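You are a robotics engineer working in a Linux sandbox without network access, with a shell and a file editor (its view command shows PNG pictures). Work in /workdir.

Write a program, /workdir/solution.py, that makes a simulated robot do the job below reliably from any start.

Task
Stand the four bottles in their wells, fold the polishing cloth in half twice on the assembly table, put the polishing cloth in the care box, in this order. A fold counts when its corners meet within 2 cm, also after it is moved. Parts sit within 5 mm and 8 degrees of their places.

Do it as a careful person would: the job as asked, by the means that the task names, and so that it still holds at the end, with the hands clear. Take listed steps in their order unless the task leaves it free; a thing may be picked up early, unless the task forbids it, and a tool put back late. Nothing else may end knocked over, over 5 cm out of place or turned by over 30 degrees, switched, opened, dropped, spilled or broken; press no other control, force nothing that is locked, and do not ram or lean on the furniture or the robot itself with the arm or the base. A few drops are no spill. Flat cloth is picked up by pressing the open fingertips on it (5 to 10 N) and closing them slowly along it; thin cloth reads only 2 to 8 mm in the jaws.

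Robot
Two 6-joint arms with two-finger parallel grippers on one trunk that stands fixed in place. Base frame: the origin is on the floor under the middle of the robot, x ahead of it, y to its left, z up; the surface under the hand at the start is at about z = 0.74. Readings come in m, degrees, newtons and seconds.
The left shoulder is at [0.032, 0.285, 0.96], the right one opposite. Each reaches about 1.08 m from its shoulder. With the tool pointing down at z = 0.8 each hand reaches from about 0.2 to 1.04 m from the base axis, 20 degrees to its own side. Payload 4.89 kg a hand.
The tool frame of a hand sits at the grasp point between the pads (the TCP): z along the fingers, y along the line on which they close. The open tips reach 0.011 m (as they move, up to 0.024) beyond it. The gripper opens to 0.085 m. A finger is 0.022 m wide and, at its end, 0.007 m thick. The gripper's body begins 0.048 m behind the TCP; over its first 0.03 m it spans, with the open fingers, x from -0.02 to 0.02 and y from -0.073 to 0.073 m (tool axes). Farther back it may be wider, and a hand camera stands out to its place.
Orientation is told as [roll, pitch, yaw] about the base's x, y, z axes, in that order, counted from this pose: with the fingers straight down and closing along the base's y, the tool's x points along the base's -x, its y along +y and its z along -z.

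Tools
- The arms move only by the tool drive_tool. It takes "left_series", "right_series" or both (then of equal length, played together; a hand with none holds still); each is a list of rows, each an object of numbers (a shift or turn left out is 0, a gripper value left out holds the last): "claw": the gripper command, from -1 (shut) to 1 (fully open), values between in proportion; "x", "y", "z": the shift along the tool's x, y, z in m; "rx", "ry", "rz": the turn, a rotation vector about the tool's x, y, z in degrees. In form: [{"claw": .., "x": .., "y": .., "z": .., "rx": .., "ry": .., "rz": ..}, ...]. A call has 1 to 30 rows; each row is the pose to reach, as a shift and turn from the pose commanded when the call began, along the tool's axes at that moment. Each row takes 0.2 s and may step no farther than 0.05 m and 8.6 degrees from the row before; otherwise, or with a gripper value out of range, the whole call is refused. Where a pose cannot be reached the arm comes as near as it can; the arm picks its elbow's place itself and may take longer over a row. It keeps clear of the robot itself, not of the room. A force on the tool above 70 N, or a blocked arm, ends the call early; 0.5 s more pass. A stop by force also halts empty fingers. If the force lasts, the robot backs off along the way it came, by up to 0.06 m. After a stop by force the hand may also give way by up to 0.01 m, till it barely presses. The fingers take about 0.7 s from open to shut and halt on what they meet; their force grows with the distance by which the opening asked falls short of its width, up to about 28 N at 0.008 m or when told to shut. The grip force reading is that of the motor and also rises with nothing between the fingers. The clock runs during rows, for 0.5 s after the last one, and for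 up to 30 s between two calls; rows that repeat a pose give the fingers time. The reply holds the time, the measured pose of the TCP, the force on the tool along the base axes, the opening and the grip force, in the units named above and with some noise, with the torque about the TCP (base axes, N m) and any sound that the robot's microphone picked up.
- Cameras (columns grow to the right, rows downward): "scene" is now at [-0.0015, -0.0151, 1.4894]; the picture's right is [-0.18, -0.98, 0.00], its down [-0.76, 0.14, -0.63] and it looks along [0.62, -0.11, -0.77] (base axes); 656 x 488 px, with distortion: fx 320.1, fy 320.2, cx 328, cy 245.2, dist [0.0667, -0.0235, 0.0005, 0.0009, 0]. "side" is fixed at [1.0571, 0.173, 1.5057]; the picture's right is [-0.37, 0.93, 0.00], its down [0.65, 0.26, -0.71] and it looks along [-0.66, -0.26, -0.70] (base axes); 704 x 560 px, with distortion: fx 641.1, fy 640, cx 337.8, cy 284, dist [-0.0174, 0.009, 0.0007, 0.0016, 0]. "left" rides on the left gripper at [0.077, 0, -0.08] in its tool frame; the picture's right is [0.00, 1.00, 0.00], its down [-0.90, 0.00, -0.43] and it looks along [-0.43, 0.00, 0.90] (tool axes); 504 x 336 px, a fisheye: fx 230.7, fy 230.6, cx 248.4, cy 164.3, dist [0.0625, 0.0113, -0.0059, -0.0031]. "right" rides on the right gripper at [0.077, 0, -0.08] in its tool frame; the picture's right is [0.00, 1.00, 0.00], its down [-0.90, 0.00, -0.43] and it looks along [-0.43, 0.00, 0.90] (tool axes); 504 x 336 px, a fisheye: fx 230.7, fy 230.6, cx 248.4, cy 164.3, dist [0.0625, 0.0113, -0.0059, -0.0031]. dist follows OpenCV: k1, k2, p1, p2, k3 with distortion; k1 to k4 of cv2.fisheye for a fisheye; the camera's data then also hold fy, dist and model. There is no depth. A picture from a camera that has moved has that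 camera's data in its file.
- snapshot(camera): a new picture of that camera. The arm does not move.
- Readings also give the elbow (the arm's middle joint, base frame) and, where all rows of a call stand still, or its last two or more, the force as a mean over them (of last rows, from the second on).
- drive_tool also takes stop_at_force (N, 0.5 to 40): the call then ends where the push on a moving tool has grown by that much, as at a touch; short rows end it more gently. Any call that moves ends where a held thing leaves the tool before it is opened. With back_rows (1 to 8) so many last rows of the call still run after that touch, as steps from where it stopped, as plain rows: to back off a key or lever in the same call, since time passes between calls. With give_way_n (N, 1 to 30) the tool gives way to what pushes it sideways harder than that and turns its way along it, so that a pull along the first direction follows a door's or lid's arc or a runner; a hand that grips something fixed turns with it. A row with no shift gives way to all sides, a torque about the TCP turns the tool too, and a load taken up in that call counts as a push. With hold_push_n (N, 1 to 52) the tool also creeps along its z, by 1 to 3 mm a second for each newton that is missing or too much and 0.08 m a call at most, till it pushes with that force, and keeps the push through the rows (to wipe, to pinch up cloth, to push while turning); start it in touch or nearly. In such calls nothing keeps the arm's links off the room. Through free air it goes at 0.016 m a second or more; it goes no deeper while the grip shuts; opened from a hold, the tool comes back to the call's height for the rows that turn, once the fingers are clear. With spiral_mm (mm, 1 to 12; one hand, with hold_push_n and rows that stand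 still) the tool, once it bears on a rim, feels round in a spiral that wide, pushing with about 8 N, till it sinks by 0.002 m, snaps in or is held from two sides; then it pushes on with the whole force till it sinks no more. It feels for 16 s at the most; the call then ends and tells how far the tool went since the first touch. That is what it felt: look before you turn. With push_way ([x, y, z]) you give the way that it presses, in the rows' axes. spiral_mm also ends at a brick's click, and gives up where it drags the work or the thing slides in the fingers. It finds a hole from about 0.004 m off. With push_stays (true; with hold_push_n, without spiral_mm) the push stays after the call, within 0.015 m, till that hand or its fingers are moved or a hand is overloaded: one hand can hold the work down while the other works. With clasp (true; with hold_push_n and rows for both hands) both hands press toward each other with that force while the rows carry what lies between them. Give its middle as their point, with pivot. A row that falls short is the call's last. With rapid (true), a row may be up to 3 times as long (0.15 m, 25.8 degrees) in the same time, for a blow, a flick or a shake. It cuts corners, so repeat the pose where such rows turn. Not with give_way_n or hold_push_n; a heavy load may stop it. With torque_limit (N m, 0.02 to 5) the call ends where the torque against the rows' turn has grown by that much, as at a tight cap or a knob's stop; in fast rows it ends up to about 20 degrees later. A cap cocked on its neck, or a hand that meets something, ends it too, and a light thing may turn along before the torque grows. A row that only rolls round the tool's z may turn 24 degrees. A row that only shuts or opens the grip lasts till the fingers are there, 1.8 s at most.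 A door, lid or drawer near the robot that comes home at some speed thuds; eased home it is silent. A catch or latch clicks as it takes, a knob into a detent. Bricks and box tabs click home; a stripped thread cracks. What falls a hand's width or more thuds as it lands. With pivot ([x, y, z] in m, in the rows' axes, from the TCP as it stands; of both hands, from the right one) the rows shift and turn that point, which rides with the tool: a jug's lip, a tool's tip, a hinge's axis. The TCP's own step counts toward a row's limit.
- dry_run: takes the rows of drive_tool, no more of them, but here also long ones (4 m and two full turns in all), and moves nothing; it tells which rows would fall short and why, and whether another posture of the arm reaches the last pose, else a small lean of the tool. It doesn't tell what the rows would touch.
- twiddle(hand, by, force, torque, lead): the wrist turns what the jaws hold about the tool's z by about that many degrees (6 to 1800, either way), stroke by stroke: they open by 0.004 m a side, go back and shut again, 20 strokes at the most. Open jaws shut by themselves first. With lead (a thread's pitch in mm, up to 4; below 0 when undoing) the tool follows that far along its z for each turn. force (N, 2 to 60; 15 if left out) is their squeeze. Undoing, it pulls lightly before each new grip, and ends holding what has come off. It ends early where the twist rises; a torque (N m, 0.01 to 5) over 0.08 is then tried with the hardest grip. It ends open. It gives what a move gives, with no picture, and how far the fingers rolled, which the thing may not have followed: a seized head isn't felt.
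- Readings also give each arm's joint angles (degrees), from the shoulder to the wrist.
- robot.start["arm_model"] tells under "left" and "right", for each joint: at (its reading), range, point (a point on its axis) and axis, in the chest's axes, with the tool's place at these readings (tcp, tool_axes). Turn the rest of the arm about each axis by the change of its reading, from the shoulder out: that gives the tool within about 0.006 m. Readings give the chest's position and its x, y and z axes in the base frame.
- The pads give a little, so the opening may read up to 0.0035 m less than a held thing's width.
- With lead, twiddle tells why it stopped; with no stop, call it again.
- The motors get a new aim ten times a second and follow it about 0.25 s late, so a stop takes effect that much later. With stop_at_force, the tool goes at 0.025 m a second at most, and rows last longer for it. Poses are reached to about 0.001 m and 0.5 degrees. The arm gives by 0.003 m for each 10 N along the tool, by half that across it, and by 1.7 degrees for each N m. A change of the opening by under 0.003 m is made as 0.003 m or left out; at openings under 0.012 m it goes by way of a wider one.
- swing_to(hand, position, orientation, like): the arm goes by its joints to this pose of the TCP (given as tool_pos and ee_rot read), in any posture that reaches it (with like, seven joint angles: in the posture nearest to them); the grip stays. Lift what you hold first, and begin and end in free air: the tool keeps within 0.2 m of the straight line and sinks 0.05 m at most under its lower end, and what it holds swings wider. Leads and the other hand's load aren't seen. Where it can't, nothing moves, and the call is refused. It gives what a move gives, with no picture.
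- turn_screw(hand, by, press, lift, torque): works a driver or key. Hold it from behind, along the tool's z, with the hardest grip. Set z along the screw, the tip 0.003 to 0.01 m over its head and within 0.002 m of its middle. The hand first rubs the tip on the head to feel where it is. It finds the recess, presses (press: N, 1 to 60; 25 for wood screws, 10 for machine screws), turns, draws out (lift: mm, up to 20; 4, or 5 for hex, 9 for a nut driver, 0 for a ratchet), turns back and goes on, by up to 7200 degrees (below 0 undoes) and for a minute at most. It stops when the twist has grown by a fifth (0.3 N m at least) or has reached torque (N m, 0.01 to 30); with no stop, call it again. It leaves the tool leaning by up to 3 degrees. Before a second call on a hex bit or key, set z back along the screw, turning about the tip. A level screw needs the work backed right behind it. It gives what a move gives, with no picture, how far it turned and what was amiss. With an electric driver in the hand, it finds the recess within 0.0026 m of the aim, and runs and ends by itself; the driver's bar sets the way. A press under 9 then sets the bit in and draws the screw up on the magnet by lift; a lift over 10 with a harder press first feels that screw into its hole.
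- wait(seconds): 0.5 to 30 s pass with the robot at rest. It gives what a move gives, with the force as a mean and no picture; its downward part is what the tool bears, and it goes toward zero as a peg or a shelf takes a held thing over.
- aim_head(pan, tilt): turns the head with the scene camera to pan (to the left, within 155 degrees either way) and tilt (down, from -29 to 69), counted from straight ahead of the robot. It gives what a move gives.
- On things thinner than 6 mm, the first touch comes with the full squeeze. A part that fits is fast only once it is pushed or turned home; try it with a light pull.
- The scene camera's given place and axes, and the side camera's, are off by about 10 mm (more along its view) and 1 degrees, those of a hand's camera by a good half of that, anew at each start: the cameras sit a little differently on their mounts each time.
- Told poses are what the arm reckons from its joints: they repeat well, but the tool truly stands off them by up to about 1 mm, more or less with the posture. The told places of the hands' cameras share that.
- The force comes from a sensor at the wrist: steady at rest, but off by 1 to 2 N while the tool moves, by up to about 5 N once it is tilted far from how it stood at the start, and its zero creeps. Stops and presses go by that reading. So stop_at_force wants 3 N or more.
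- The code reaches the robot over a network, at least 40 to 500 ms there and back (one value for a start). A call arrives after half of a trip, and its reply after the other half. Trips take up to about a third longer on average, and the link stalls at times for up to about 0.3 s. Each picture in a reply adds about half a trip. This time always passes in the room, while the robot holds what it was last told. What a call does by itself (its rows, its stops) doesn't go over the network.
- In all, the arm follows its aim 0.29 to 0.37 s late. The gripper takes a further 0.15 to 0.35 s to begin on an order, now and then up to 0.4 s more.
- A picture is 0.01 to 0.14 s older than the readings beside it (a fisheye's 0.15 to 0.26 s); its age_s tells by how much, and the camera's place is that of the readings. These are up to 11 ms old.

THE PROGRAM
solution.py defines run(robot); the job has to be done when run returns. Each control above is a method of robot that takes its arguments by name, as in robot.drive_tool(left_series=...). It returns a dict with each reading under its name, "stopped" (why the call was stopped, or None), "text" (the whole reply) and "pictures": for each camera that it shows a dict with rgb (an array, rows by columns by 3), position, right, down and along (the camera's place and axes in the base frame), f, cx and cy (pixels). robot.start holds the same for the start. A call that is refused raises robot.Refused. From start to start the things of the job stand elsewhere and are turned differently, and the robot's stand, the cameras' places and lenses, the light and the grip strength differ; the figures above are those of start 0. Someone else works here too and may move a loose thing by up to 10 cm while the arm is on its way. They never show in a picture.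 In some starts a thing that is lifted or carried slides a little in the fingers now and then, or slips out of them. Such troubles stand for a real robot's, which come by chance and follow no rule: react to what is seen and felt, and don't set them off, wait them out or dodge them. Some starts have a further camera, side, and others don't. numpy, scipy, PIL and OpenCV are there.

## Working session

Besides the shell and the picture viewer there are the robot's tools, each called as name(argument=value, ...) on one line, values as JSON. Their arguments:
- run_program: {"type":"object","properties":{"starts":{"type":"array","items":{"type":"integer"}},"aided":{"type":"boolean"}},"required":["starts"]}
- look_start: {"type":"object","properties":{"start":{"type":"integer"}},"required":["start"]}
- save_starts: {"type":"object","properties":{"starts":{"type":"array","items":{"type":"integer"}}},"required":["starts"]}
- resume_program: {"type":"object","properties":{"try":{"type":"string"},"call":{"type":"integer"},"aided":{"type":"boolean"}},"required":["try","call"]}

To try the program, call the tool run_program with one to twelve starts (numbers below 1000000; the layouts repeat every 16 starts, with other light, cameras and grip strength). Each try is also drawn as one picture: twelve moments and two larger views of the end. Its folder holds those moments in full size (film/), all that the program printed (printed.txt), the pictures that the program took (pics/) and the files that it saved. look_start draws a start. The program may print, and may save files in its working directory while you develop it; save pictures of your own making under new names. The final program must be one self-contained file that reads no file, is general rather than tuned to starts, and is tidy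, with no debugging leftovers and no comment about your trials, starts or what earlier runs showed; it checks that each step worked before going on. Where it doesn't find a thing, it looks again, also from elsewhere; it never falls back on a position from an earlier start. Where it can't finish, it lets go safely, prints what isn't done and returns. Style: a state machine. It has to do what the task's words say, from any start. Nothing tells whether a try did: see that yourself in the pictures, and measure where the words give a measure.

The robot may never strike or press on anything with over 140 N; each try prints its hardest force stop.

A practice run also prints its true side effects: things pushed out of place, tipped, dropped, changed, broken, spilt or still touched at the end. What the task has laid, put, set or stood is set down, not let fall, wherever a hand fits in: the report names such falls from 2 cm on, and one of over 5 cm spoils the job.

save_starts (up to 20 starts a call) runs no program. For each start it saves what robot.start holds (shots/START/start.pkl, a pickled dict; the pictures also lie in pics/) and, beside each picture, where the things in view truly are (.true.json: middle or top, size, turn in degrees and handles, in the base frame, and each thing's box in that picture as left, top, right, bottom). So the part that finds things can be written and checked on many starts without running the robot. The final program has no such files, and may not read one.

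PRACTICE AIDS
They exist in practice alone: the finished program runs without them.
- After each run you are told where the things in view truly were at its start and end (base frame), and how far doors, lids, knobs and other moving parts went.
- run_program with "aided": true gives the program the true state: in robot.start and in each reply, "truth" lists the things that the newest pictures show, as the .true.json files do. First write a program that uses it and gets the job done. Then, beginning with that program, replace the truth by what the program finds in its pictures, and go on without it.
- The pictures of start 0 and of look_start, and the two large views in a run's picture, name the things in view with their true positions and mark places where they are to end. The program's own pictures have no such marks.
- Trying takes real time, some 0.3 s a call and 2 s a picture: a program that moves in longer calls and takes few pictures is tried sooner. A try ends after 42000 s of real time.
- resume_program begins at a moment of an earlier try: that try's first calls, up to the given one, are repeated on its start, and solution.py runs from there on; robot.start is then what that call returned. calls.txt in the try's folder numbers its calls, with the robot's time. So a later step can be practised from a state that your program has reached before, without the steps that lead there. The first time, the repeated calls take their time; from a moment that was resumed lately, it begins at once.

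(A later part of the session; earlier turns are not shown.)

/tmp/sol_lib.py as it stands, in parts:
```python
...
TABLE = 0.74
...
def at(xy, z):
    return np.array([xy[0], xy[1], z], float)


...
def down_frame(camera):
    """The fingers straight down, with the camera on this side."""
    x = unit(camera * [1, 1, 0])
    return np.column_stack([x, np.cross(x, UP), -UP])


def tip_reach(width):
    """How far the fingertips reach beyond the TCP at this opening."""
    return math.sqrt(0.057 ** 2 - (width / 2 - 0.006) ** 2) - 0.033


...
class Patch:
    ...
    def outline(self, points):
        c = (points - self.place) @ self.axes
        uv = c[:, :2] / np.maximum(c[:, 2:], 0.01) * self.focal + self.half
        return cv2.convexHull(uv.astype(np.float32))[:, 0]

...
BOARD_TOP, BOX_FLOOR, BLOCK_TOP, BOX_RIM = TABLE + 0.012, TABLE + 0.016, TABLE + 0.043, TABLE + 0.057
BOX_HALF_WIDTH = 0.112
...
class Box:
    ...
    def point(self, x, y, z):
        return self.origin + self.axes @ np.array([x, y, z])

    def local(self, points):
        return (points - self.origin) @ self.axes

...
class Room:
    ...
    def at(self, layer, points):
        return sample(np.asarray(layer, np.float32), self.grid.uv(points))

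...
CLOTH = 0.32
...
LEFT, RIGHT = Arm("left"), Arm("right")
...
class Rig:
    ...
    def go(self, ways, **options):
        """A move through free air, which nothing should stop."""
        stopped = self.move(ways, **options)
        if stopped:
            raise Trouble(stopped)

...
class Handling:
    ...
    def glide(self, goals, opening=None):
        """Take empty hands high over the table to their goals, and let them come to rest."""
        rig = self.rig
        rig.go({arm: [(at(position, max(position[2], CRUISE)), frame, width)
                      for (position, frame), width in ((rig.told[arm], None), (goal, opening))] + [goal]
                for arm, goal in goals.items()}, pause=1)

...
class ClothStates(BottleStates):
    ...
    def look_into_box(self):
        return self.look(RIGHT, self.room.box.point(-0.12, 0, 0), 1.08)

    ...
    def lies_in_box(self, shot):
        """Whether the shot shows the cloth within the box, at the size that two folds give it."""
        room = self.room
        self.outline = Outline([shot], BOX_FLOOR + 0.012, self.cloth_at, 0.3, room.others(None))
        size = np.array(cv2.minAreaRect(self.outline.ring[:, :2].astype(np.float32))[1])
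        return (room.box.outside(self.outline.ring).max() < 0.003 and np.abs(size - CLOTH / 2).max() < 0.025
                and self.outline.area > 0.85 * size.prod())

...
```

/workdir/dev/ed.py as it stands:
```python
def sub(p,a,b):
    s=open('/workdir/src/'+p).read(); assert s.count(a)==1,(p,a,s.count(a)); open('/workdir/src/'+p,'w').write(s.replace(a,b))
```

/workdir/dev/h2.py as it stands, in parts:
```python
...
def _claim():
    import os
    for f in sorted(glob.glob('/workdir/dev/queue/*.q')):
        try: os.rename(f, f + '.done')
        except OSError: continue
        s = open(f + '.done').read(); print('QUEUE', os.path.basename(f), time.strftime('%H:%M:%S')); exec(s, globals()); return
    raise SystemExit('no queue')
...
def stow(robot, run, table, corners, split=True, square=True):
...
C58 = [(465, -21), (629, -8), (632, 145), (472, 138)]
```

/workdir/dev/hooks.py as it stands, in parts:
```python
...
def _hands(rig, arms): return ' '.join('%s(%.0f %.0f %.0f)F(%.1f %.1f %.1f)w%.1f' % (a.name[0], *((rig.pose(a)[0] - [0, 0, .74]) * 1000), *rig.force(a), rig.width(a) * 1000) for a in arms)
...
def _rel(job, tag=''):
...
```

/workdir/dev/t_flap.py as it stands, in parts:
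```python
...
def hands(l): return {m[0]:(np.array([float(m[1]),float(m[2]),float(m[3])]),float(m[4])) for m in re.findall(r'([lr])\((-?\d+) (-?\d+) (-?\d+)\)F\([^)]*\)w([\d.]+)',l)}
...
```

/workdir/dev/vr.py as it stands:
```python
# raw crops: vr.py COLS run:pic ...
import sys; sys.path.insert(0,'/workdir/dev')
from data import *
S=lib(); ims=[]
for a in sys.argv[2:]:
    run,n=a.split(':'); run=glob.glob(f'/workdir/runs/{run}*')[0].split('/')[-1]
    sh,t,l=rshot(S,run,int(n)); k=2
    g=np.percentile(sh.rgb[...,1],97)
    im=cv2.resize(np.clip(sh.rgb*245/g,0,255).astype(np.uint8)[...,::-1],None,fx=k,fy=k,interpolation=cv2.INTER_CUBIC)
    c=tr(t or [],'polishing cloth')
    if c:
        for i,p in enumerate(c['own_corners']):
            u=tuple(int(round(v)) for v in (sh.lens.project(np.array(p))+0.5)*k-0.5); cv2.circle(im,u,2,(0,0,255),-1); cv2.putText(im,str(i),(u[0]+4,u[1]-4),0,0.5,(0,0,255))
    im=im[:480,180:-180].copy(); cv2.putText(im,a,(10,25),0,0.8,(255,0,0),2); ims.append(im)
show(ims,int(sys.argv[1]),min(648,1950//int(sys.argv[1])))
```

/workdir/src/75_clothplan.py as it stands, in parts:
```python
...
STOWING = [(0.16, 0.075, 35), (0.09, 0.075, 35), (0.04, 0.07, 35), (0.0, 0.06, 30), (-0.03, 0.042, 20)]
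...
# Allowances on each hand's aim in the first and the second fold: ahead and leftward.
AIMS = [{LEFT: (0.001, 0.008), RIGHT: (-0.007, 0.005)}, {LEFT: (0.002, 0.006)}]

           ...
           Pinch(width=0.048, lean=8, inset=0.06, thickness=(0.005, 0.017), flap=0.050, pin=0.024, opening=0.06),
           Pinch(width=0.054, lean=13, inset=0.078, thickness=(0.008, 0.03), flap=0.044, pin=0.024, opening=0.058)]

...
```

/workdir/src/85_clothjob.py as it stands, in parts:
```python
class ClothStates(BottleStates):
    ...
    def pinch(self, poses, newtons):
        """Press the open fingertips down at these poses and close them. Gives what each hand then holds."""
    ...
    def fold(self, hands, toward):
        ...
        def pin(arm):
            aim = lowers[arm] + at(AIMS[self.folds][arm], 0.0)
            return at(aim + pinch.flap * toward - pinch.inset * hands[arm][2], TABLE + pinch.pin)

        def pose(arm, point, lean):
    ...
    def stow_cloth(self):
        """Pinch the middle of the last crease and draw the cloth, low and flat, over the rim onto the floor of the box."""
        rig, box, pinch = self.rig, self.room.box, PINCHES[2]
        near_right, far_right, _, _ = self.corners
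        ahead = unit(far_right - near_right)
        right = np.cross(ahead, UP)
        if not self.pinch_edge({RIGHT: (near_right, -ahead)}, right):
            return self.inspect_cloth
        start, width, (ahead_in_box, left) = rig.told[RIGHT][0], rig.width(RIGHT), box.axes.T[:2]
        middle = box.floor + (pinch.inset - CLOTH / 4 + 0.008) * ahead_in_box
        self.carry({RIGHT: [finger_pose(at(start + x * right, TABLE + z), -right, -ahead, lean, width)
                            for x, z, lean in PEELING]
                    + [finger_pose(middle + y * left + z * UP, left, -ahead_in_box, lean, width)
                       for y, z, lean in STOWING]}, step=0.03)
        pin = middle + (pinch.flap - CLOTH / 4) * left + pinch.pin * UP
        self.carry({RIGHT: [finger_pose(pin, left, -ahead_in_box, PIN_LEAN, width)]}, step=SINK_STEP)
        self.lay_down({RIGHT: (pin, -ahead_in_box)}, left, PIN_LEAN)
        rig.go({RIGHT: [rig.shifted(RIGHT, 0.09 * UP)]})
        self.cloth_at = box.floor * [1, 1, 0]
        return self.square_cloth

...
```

```bash
cd /workdir && grep "==" runs/068_start58/printed.txt | cut -c1-170;  grep "pinch" runs/068_start58/printed.txt; python3 dev/vr.py 3 067_start58:54 067_start58:55 067_start58:56 067_start36:60 067_start36:61 067_start36:62
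```

```text
  == before c0-c1 [ 6. -2. 23.] c3-c1 [ 4.  3. 12.] c2-c1 [3. 3. 5.] max 6 CLOTH (478 122 26) (472 124 3) (475 127 8) (476 127 15) open 0.25 top 0.785
  == leg c0-c1 [ 7. -3. 24.] c3-c1 [ 4.  3. 11.] c2-c1 [3. 3. 5.] max 8 CLOTH (489 88 27) (482 91 3) (485 94 8) (486 94 14) open 0.22 top 0.814
  == leg c0-c1 [ 5.  3. 19.] c3-c1 [ 3.  6. 11.] c2-c1 [4. 4. 5.] max 7 CLOTH (498 22 22) (493 19 3) (497 23 8) (496 25 14) open 0.16 top 0.857
  == leg c0-c1 [ 3.  6. 21.] c3-c1 [ 4.  7. 12.] c2-c1 [5. 4. 5.] max 8 CLOTH (497 -193 36) (494 -199 15) (499 -195 20) (498 -192 27) open 0.16 top 0.862
  == leg c0-c1 [ 0.  3. 14.] c3-c1 [4. 6. 9.] c2-c1 [4. 3. 4.] max 7 CLOTH (498 -242 29) (498 -245 15) (502 -242 19) (502 -239 24) open 0.18 top 0.863
  == leg c0-c1 [-12.  -2.  33.] c3-c1 [ 3.  1. 26.] c2-c1 [ 4.  0. 14.] max 16 CLOTH (481 -328 68) (493 -326 35) (497 -326 49) (496 -325 61) open 0.16 top 0.857
  == leg c0-c1 [-8.  4. 19.] c3-c1 [ 4.  8. 12.] c2-c1 [5. 6. 5.] max 13 CLOTH (484 -333 38) (492 -337 19) (497 -331 24) (496 -329 31) open 0.19 top 0.847
  == leg c0-c1 [-6.  1. 20.] c3-c1 [ 4.  6. 13.] c2-c1 [5. 6. 5.] max 12 CLOTH (487 -352 39) (493 -353 19) (498 -347 24) (497 -347 32) open 0.22 top 0.831
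  == before c0-c1 [-6.  1. 20.] c3-c1 [ 4.  6. 13.] c2-c1 [5. 6. 5.] max 12 CLOTH (487 -352 39) (493 -353 19) (498 -347 24) (497 -347 32) open 0.22 top 0.831
  == leg c0-c1 [-5.  0. 20.] c3-c1 [ 4.  6. 13.] c2-c1 [5. 6. 5.] max 12 CLOTH (488 -353 39) (493 -353 19) (498 -347 24) (497 -347 32) open 0.23 top 0.813
  ==  c0-c1 [-9. -3. 21.] c3-c1 [ 4.  6. 13.] c2-c1 [4. 6. 5.] max 16 CLOTH (484 -356 40) (493 -353 19) (497 -347 24) (497 -347 32) open 0.28 top 0.794
  == box c0-c1 [-9. -3. 21.] c3-c1 [ 4.  6. 13.] c2-c1 [4. 6. 5.] max 16 CLOTH (484 -356 40) (493 -353 19) (497 -347 24) (497 -347 32) open 0.28 top 0.794
  == END c0-c1 [-9.  1. 19.] c3-c1 [ 4.  2. 11.] c2-c1 [5. 2. 5.] max 14 CLOTH (485 -326 38) (494 -327 19) (499 -325 24) (498 -325 30) open 0.27 top 0.793
    pinch call 7 pic 1 r(570 -1 32)F(-2.0 1.9 17.3)w13.2 CLOTH (478 122 26) (472 124 3) (475 127 8) (476 127 15) open 0.25 top 0.785
```

View /workdir/view/m.png

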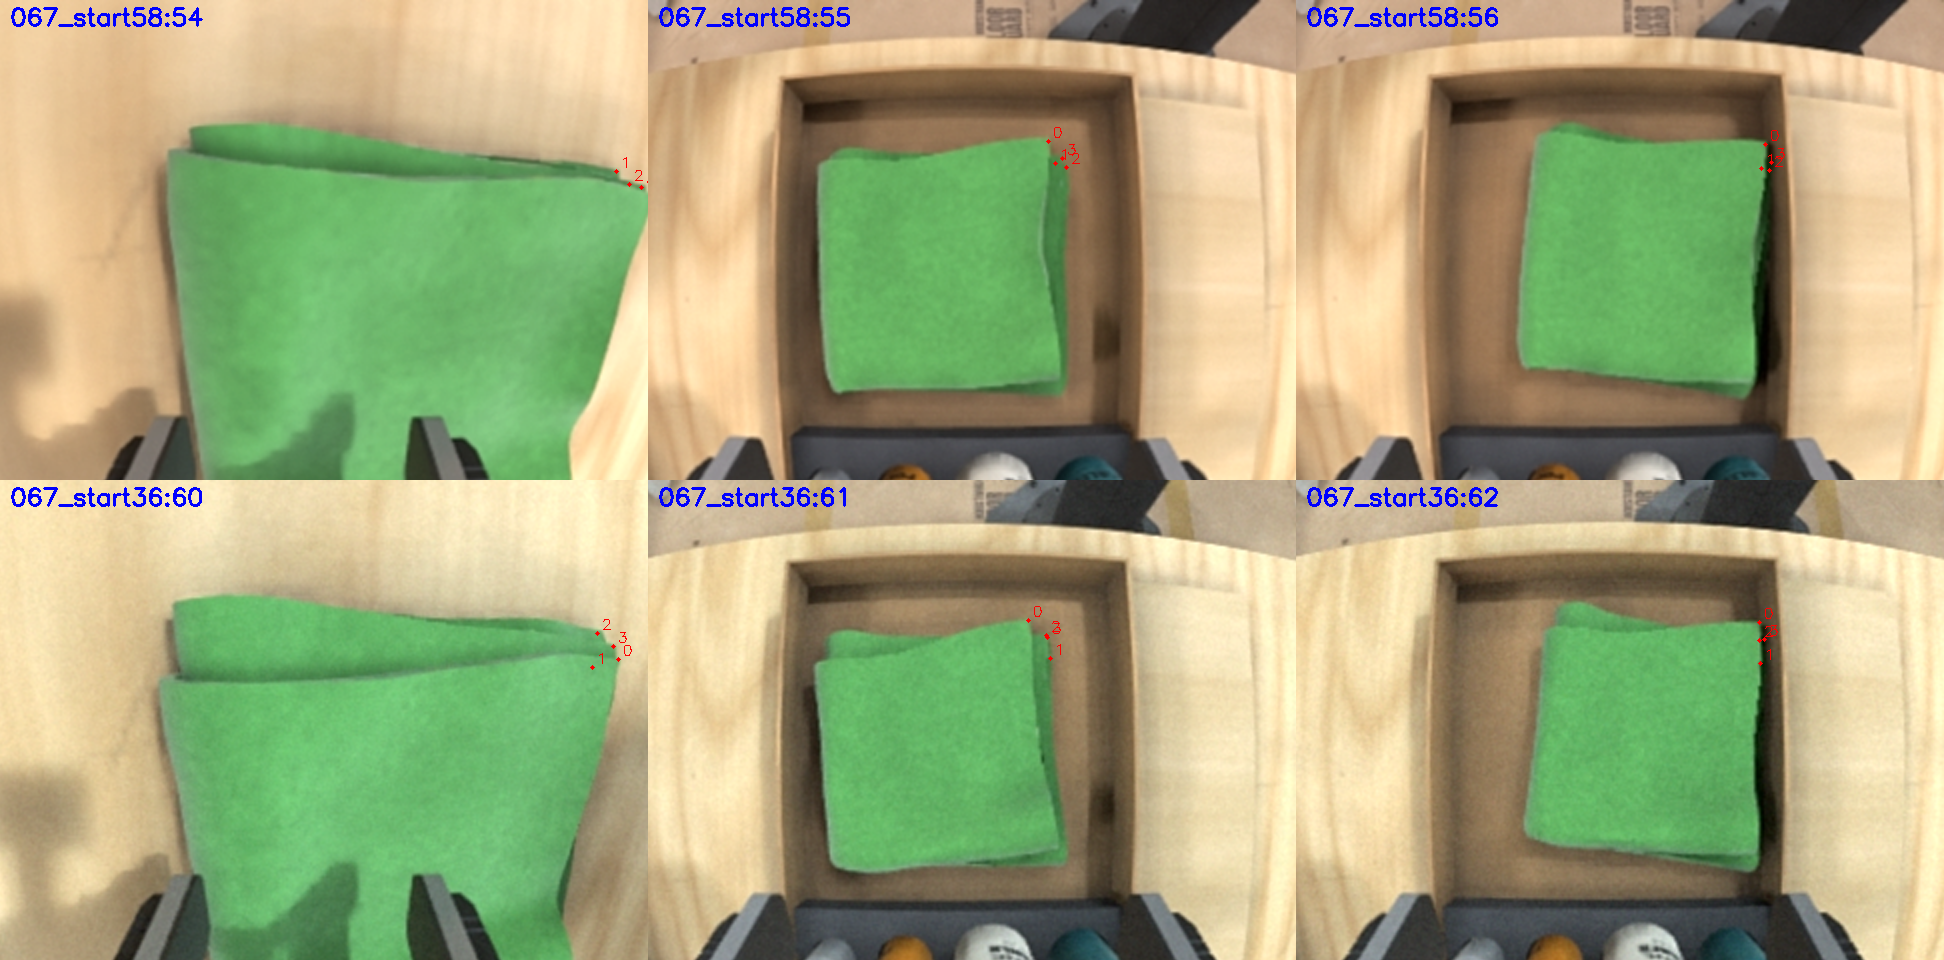

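```bash
cd /workdir && cat > dev/queue/n2.q <<'E'
def PROG(robot):
    job = stow(robot, '067_start58', (0.76, -0.24), C58, split=False, square=False)
    rig, box = job.rig, job.room.box
    job.lies_in_box(job.look_into_box())
    ring = box.local(job.outline.ring)
    left = ring[ring[:, 0] < ring[:, 0].min() + 0.05, 1].max()
    near = ring[ring[:, 1] > left - 0.05, 0].min()
    frame = down_frame(-box.axes[:, 0])
    def pose(x, y, z): return box.point(x, y, BOX_FLOOR + z) - tip_reach(0.0) * frame[:, 2], frame
    start, end = (near + 0.025, left - 0.035), (near + 0.025, BOX_HALF_WIDTH - 0.026)
    job.glide({RIGHT: pose(*start, 0.05)}, 0.0)
    rig.go({RIGHT: [pose(*start, 0.015), pose(*end, 0.015)]}, step=0.008, pause=1); _rel(job, 'wall')
    for dx in (0.01, 0.02, 0.03, 0.04, 0.05):
        rig.go({RIGHT: [pose(end[0] + dx, end[1], 0.015)]}, step=0.008); _rel(job, 'dx %.2f %s' % (dx, _hands(rig, [RIGHT])))
    rig.go({RIGHT: [pose(end[0] + dx, end[1], 0.05)]}); _rel(job, 'up')
    job.look_into_box(); _rel(job, 'END')
E
```

```text
(no output)
```

resume_program(try="067_start58", call=171, aided=true)

```text
start 58: the program ran to its end; ended at 397 s after 22 calls; force stops 0; side effects: none; picture: runs/069_start58/film.png
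truly, at the start (base frame, m): sealer bottle middle [0.49, -0.268, 0.806], turned -116.0 degrees; cleaner bottle middle [0.829, -0.2, 0.765], turned -88.0 degrees; polish bottle middle [0.561, -0.127, 0.757], turned -1.0 degrees; filler bottle middle [0.434, -0.159, 0.754], turned 180.0 degrees; polishing cloth middle [0.625, -0.009, 0.765], its own corners [[0.7, 0.051, 0.744], [0.635, -0.032, 0.742], [0.55, 0.086, 0.744], [0.711, -0.079, 0.751]], 21% lying open; assembly table top [0.76, -0.24, 0.74], turned -90.0 degrees; care box top [0.534, -0.435, 0.756], turned -90.0 degrees; care box middle [0.57, -0.435, 0.774], turned -90.0 degrees; care kit board middle [0.57, -0.38, 0.746], turned -90.0 degrees; purple t-shirt middle [0.737, -0.808, 0.784], its own corners (two of the hem, then the upper outer ends) [[0.745, -0.902, 0.743], [0.719, -0.798, 0.742], [0.866, -0.889, 0.752], [0.678, -0.877, 0.741]], the middle of its top edge [0.769, -0.698, 0.745], 12% lying open
truly, at the end (base frame, m): sealer bottle middle [0.687, -0.351, 0.81], turned -86.0 degrees; cleaner bottle middle [0.688, -0.412, 0.818], turned -143.0 degrees; polish bottle middle [0.688, -0.469, 0.803], turned -58.0 degrees; filler bottle middle [0.687, -0.519, 0.797], turned 99.0 degrees; polishing cloth middle [0.556, -0.413, 0.769], its own corners [[0.508, -0.325, 0.773], [0.523, -0.325, 0.759], [0.522, -0.325, 0.767], [0.526, -0.325, 0.776]], 26% lying open; assembly table top [0.76, -0.24, 0.74], turned -90.0 degrees; care box top [0.535, -0.435, 0.756], turned -90.0 degrees; care box middle [0.571, -0.435, 0.774], turned -90.0 degrees; care kit board middle [0.57, -0.38, 0.746], turned -90.0 degrees; purple t-shirt middle [0.737, -0.808, 0.784], its own corners (two of the hem,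 then the upper outer ends) [[0.745, -0.902, 0.743], [0.719, -0.798, 0.742], [0.866, -0.889, 0.752], [0.678, -0.877, 0.741]], the middle of its top edge [0.769, -0.698, 0.745], 12% lying open
QUEUE n2.q 01:47:34
[    5 real, t 355.3, call 1, pic 0] stow_cloth 
    pinch call 6 pic 1 r(549 -1 32)F(-4.3 2.2 19.8)w12.0 CLOTH (476 118 27) (470 123 3) (473 126 8) (474 126 15) open 0.25 top 0.782
    carry call 7 pic 1 r(540 -463 83)F(1.1 0.5 -0.7)w9.5 CLOTH (457 -372 35) (470 -365 19) (475 -360 24) (472 -359 31) open 0.22 top 0.830
    carry call 8 pic 1 r(541 -473 65)F(0.5 -0.1 0.6)w9.5 CLOTH (457 -373 35) (470 -365 19) (475 -360 24) (472 -359 31) open 0.23 top 0.813
  ==  c0-c1 [-13.  -8.  16.] c3-c1 [ 2.  6. 12.] c2-c1 [5. 5. 5.] max 22 CLOTH (457 -373 35) (470 -365 19) (475 -360 24) (472 -359 31) open 0.28 top 0.793
    rect [167. 174.] area 0.0264 outside -0.0250 True
  == box c0-c1 [-13.  -8.  16.] c3-c1 [ 2.  6. 12.] c2-c1 [5. 5. 5.] max 22 CLOTH (457 -373 35) (470 -365 19) (475 -360 24) (472 -359 31) open 0.28 top 0.793
  == wall c3-c1 [ 3.  2. 12.] c0-c1 [-16.  -5.  11.] c2-c1 [5. 1. 6.] max 22 CLOTH (458 -331 30) (474 -326 19) (479 -325 25) (477 -324 31) open 0.27 top 0.792
  == dx 0.01 r(490 -349 55)F(-1.5 -0.7 2.1)w0.0 c3-c1 [ 2.  1. 15.] c0-c1 [-16.  -4.  11.] c2-c1 [-2.  1.  6.] max 19 CLOTH (467 -330 30) (483 -326 19) (481 -325 25) (485 -325 34) open 0.27 top 0.793
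  == dx 0.02 r(500 -349 55)F(-1.7 0.1 1.7)w0.0 c3-c1 [ 1.  0. 15.] c0-c1 [-16.  -6.  12.] c2-c1 [-2.  0.  8.] max 18 CLOTH (478 -331 31) (494 -325 19) (492 -325 27) (495 -325 34) open 0.27 top 0.793
  == dx 0.03 r(510 -349 55)F(-1.3 0.1 1.9)w0.0 c3-c1 [ 2.  1. 15.] c0-c1 [-16.  -5.  12.] c2-c1 [-2.  1.  8.] max 19 CLOTH (488 -331 31) (504 -326 19) (502 -325 27) (506 -325 34) open 0.26 top 0.793
  == dx 0.04 r(520 -350 55)F(-1.4 0.7 1.8)w0.0 c3-c1 [ 2.  1. 15.] c0-c1 [-16.  -5.  12.] c2-c1 [-1.  1.  8.] max 19 CLOTH (497 -331 31) (513 -326 19) (512 -325 27) (515 -325 34) open 0.25 top 0.796
  == dx 0.05 r(530 -349 55)F(-0.8 -0.2 1.6)w0.0 c3-c1 [ 1.  0. 15.] c0-c1 [-16.  -6.  12.] c2-c1 [-2.  0.  8.] max 18 CLOTH (507 -331 31) (523 -325 19) (521 -325 27) (524 -325 34) open 0.25 top 0.799
  == up c3-c1 [ 3.  0. 17.] c0-c1 [-15.   0.  14.] c2-c1 [-1.  0.  8.] max 18 CLOTH (508 -325 33) (523 -325 19) (522 -325 27) (526 -325 36) open 0.26 top 0.800
  == END c3-c1 [ 3.  0. 17.] c0-c1 [-15.   0.  14.] c2-c1 [-1.  0.  8.] max 18 CLOTH (508 -325 33) (523 -325 19) (522 -325 27) (526 -325 36) open 0.26 top 0.800
END 01:54:43
```

```bash
cd /workdir && cat > dev/queue/n3.q <<'E'
def PROG(robot):
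    STOWING[:] = [(0.16, 0.11, 30), (0.10, 0.14, 30), (0.05, 0.14, 30), (0.035, 0.11, 30), (0.0, 0.075, 30), (-0.03, 0.042, 20)]
    stow(robot, '067_start58', (0.76, -0.24), C58)
E
```

```text
(no output)
```

resume_program(try="067_start58", call=171, aided=true)

```text
start 58: the program ran to its end; ended at 389 s after 21 calls; force stops 0; side effects: none; picture: runs/070_start58/film.png
truly, at the start (base frame, m): sealer bottle middle [0.49, -0.268, 0.806], turned -116.0 degrees; cleaner bottle middle [0.829, -0.2, 0.765], turned -88.0 degrees; polish bottle middle [0.561, -0.127, 0.757], turned -1.0 degrees; filler bottle middle [0.434, -0.159, 0.754], turned 180.0 degrees; polishing cloth middle [0.625, -0.009, 0.765], its own corners [[0.7, 0.051, 0.744], [0.635, -0.032, 0.742], [0.55, 0.086, 0.744], [0.711, -0.079, 0.751]], 21% lying open; assembly table top [0.76, -0.24, 0.74], turned -90.0 degrees; care box top [0.534, -0.435, 0.756], turned -90.0 degrees; care box middle [0.57, -0.435, 0.774], turned -90.0 degrees; care kit board middle [0.57, -0.38, 0.746], turned -90.0 degrees; purple t-shirt middle [0.737, -0.808, 0.784], its own corners (two of the hem, then the upper outer ends) [[0.745, -0.902, 0.743], [0.719, -0.798, 0.742], [0.866, -0.889, 0.752], [0.678, -0.877, 0.741]], the middle of its top edge [0.769, -0.698, 0.745], 12% lying open
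truly, at the end (base frame, m): sealer bottle middle [0.687, -0.351, 0.81], turned -86.0 degrees; cleaner bottle middle [0.688, -0.412, 0.818], turned -143.0 degrees; polish bottle middle [0.688, -0.469, 0.803], turned -58.0 degrees; filler bottle middle [0.687, -0.519, 0.797], turned 99.0 degrees; polishing cloth middle [0.547, -0.48, 0.775], its own corners [[0.47, -0.404, 0.767], [0.474, -0.43, 0.759], [0.476, -0.419, 0.764], [0.469, -0.433, 0.772]], 24% lying open; assembly table top [0.76, -0.24, 0.74], turned -90.0 degrees; care box top [0.534, -0.435, 0.756], turned -90.0 degrees; care box middle [0.57, -0.435, 0.774], turned -90.0 degrees; care kit board middle [0.57, -0.38, 0.746], turned -90.0 degrees; purple t-shirt middle [0.737, -0.808, 0.784], its own corners (two of the hem, then the upper outer ends) [[0.745, -0.902, 0.743], [0.719, -0.798, 0.742], [0.866, -0.889, 0.752], [0.678, -0.877, 0.741]], the middle of its top edge [0.769, -0.698, 0.745], 12% lying open
16 top 0.926
  == leg c0-c2 [ 0. 55. 19.] c3-c2 [-5. 20. 13.] c1-c2 [ -6. -22.   8.] max 77 CLOTH (482 -383 38) (476 -460 27) (482 -438 19) (477 -418 32) open 0.16 top 0.926
    carry call 12 pic 1 r(540 -394 150)F(1.6 0.3 -0.5)w9.5 CLOTH (484 -393 19) (477 -425 19) (480 -413 21) (473 -421 28) open 0.14 top 0.896
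  == leg c3-c0 [-11. -28.   9.] c2-c0 [ -4. -20.   2.] c1-c0 [ -7. -32.   0.] max 33 CLOTH (484 -393 19) (477 -425 19) (480 -413 21) (473 -421 28) open 0.14 top 0.896
    carry call 13 pic 1 r(540 -430 115)F(1.2 0.4 -0.5)w9.5 CLOTH (480 -397 19) (475 -428 19) (477 -417 23) (470 -430 31) open 0.15 top 0.861
  == leg c3-c0 [-10. -33.  12.] c2-c0 [ -3. -20.   4.] c1-c0 [ -5. -31.   0.] max 34 CLOTH (480 -397 19) (475 -428 19) (477 -417 23) (470 -430 31) open 0.15 top 0.861
    carry call 14 pic 1 r(540 -464 83)F(0.9 0.5 -0.3)w9.2 CLOTH (480 -397 19) (475 -429 19) (477 -418 23) (470 -431 30) open 0.19 top 0.830
  == leg c3-c0 [-10. -34.  11.] c2-c0 [ -3. -21.   4.] c1-c0 [ -5. -32.   0.] max 35 CLOTH (480 -397 19) (475 -429 19) (477 -418 23) (470 -431 30) open 0.19 top 0.830
  == before c3-c0 [-10. -34.  11.] c2-c0 [ -3. -21.   4.] c1-c0 [ -5. -32.   0.] max 35 CLOTH (480 -397 19) (475 -429 19) (477 -418 23) (470 -431 30) open 0.19 top 0.830
    carry call 15 pic 1 r(541 -475 67)F(-1.0 0.3 5.4)w9.2 CLOTH (478 -398 20) (475 -429 19) (476 -418 24) (469 -432 30) open 0.20 top 0.817
  == leg c3-c1 [-6. -3. 11.] c2-c1 [ 1. 11.  5.] c0-c1 [ 3. 31.  1.] max 35 CLOTH (478 -398 20) (475 -429 19) (476 -418 24) (469 -432 30) open 0.20 top 0.817
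  ==  c3-c1 [-6. -3. 11.] c2-c1 [ 1. 11.  5.] c0-c1 [ 6. 34.  4.] max 39 CLOTH (481 -396 23) (475 -430 19) (476 -419 24) (469 -433 30) open 0.23 top 0.817
[  342 real, t 384.1, call 17, pic 1] square_cloth 
      sq r(606 -435 237)F(0.2 -0.4 0.4)w85.3 CLOTH (470 -404 27) (474 -430 19) (476 -419 24) (469 -433 32) open 0.24 top 0.813 [0.547, -0.48, 0.775] [0.534, -0.435, 0.756]
    rect [176. 172.] area 0.0252 outside 0.0065 False
  == box c3-c1 [-5. -3. 13.] c0-c1 [-4. 26.  8.] c2-c1 [ 2. 11.  5.] max 29 CLOTH (470 -404 27) (474 -430 19) (476 -419 24) (469 -433 32) open 0.24 top 0.813
      sq r(606 -435 237)F(-0.3 -0.7 0.9)w85.3 CLOTH (470 -404 27) (474 -430 19) (476 -419 24) (469 -433 32) open 0.24 top 0.813 [0.547, -0.48, 0.775] [0.534, -0.435, 0.756]
  == END c3-c1 [-5. -3. 13.] c0-c1 [-4. 26.  8.] c2-c1 [ 2. 11.  5.] max 29 CLOTH (470 -404 27) (474 -430 19) (476 -419 24) (469 -433 32) open 0.24 top 0.813
END 02:02:08
```

```bash
cd /workdir && grep "==\|pinch\|carry" runs/070_start58/printed.txt | sed 's/CLOTH.*//' | cut -c1-170
```

```text
    pinch call 6 pic 1 r(550 -2 32)F(-1.0 -0.1 17.6)w14.5 
  == before c0-c1 [ 6. -5. 24.] c3-c1 [ 4.  3. 12.] c2-c1 [3. 3. 5.] max 9 
    carry call 7 pic 1 r(550 -23 64)F(0.6 0.4 -0.9)w9.5 
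  == leg c0-c1 [ 5. -7. 25.] c3-c1 [ 5.  2. 12.] c2-c1 [4. 3. 5.] max 10 
    carry call 8 pic 1 r(552 -47 109)F(1.1 0.5 -1.3)w9.5 
  == leg c0-c1 [-1.  0. 18.] c3-c1 [ 1.  5. 10.] c2-c1 [3. 4. 5.] max 6 
    carry call 9 pic 1 r(540 -270 150)F(1.4 0.2 -0.9)w9.5 
  == leg c0-c1 [-6.  1. 14.] c3-c1 [-2.  4.  8.] c2-c1 [2. 6. 3.] max 9 
    carry call 10 pic 1 r(540 -329 180)F(1.9 1.1 -0.9)w9.5 
  == leg c0-c1 [-10.  18.  34.] c3-c1 [-2. 16. 19.] c2-c1 [ 3. 11.  3.] max 21 
    carry call 11 pic 1 r(540 -380 180)F(1.9 0.5 -1.1)w9.5 
  == leg c0-c2 [ 0. 55. 19.] c3-c2 [-5. 20. 13.] c1-c2 [ -6. -22.   8.] max 77 
    carry call 12 pic 1 r(540 -394 150)F(1.6 0.3 -0.5)w9.5 
  == leg c3-c0 [-11. -28.   9.] c2-c0 [ -4. -20.   2.] c1-c0 [ -7. -32.   0.] max 33 
    carry call 13 pic 1 r(540 -430 115)F(1.2 0.4 -0.5)w9.5 
  == leg c3-c0 [-10. -33.  12.] c2-c0 [ -3. -20.   4.] c1-c0 [ -5. -31.   0.] max 34 
    carry call 14 pic 1 r(540 -464 83)F(0.9 0.5 -0.3)w9.2 
  == leg c3-c0 [-10. -34.  11.] c2-c0 [ -3. -21.   4.] c1-c0 [ -5. -32.   0.] max 35 
  == before c3-c0 [-10. -34.  11.] c2-c0 [ -3. -21.   4.] c1-c0 [ -5. -32.   0.] max 35 
    carry call 15 pic 1 r(541 -475 67)F(-1.0 0.3 5.4)w9.2 
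  == leg c3-c1 [-6. -3. 11.] c2-c1 [ 1. 11.  5.] c0-c1 [ 3. 31.  1.] max 35 
  ==  c3-c1 [-6. -3. 11.] c2-c1 [ 1. 11.  5.] c0-c1 [ 6. 34.  4.] max 39 
  == box c3-c1 [-5. -3. 13.] c0-c1 [-4. 26.  8.] c2-c1 [ 2. 11.  5.] max 29 
  == END c3-c1 [-5. -3. 13.] c0-c1 [-4. 26.  8.] c2-c1 [ 2. 11.  5.] max 29 
```

```bash
cd /workdir && python3 - <<'E'
import sys; sys.path.insert(0,'dev')
from ed import sub
sub('75_clothplan.py',"AIMS = [{LEFT: (0.001, 0.008), RIGHT: (-0.007, 0.005)}, {LEFT: (0.002, 0.006)}]","""AIMS = [{LEFT: (-0.001, 0.008), RIGHT: (-0.009, 0.005)}, {LEFT: (0.002, 0.006)}]
# Where less cloth than this is left between the pinch and the lower corner, the flap in the fingers is the longer.
FREE_LENGTH = 0.283""")
sub('75_clothplan.py',"lean=13, inset=0.078","lean=13, inset=0.088")
sub('85_clothjob.py','''            return at(aim + pinch.flap * toward - pinch.inset * hands[arm][2], TABLE + pinch.pin)
''','''            flap = pinch.flap + np.clip(1.8 * (FREE_LENGTH - (starts[arm] - lowers[arm]) @ toward), 0.0, 0.02) * seen_lower
            return at(aim + flap * toward - pinch.inset * hands[arm][2], TABLE + pinch.pin)
''')
E
sed -i 's/ \* seen_lower//' src/85_clothjob.py
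python3 - <<'E'
import sys; sys.path.insert(0,'/workdir/dev')
from ed import sub
sub('85_clothjob.py','middle = box.floor + (pinch.inset - CLOTH / 4 + 0.008) * ahead_in_box','middle = box.floor + 0.005 * ahead_in_box')
E
dev/build.sh dev/hooks.py
```

```text
2362 solution.py
```

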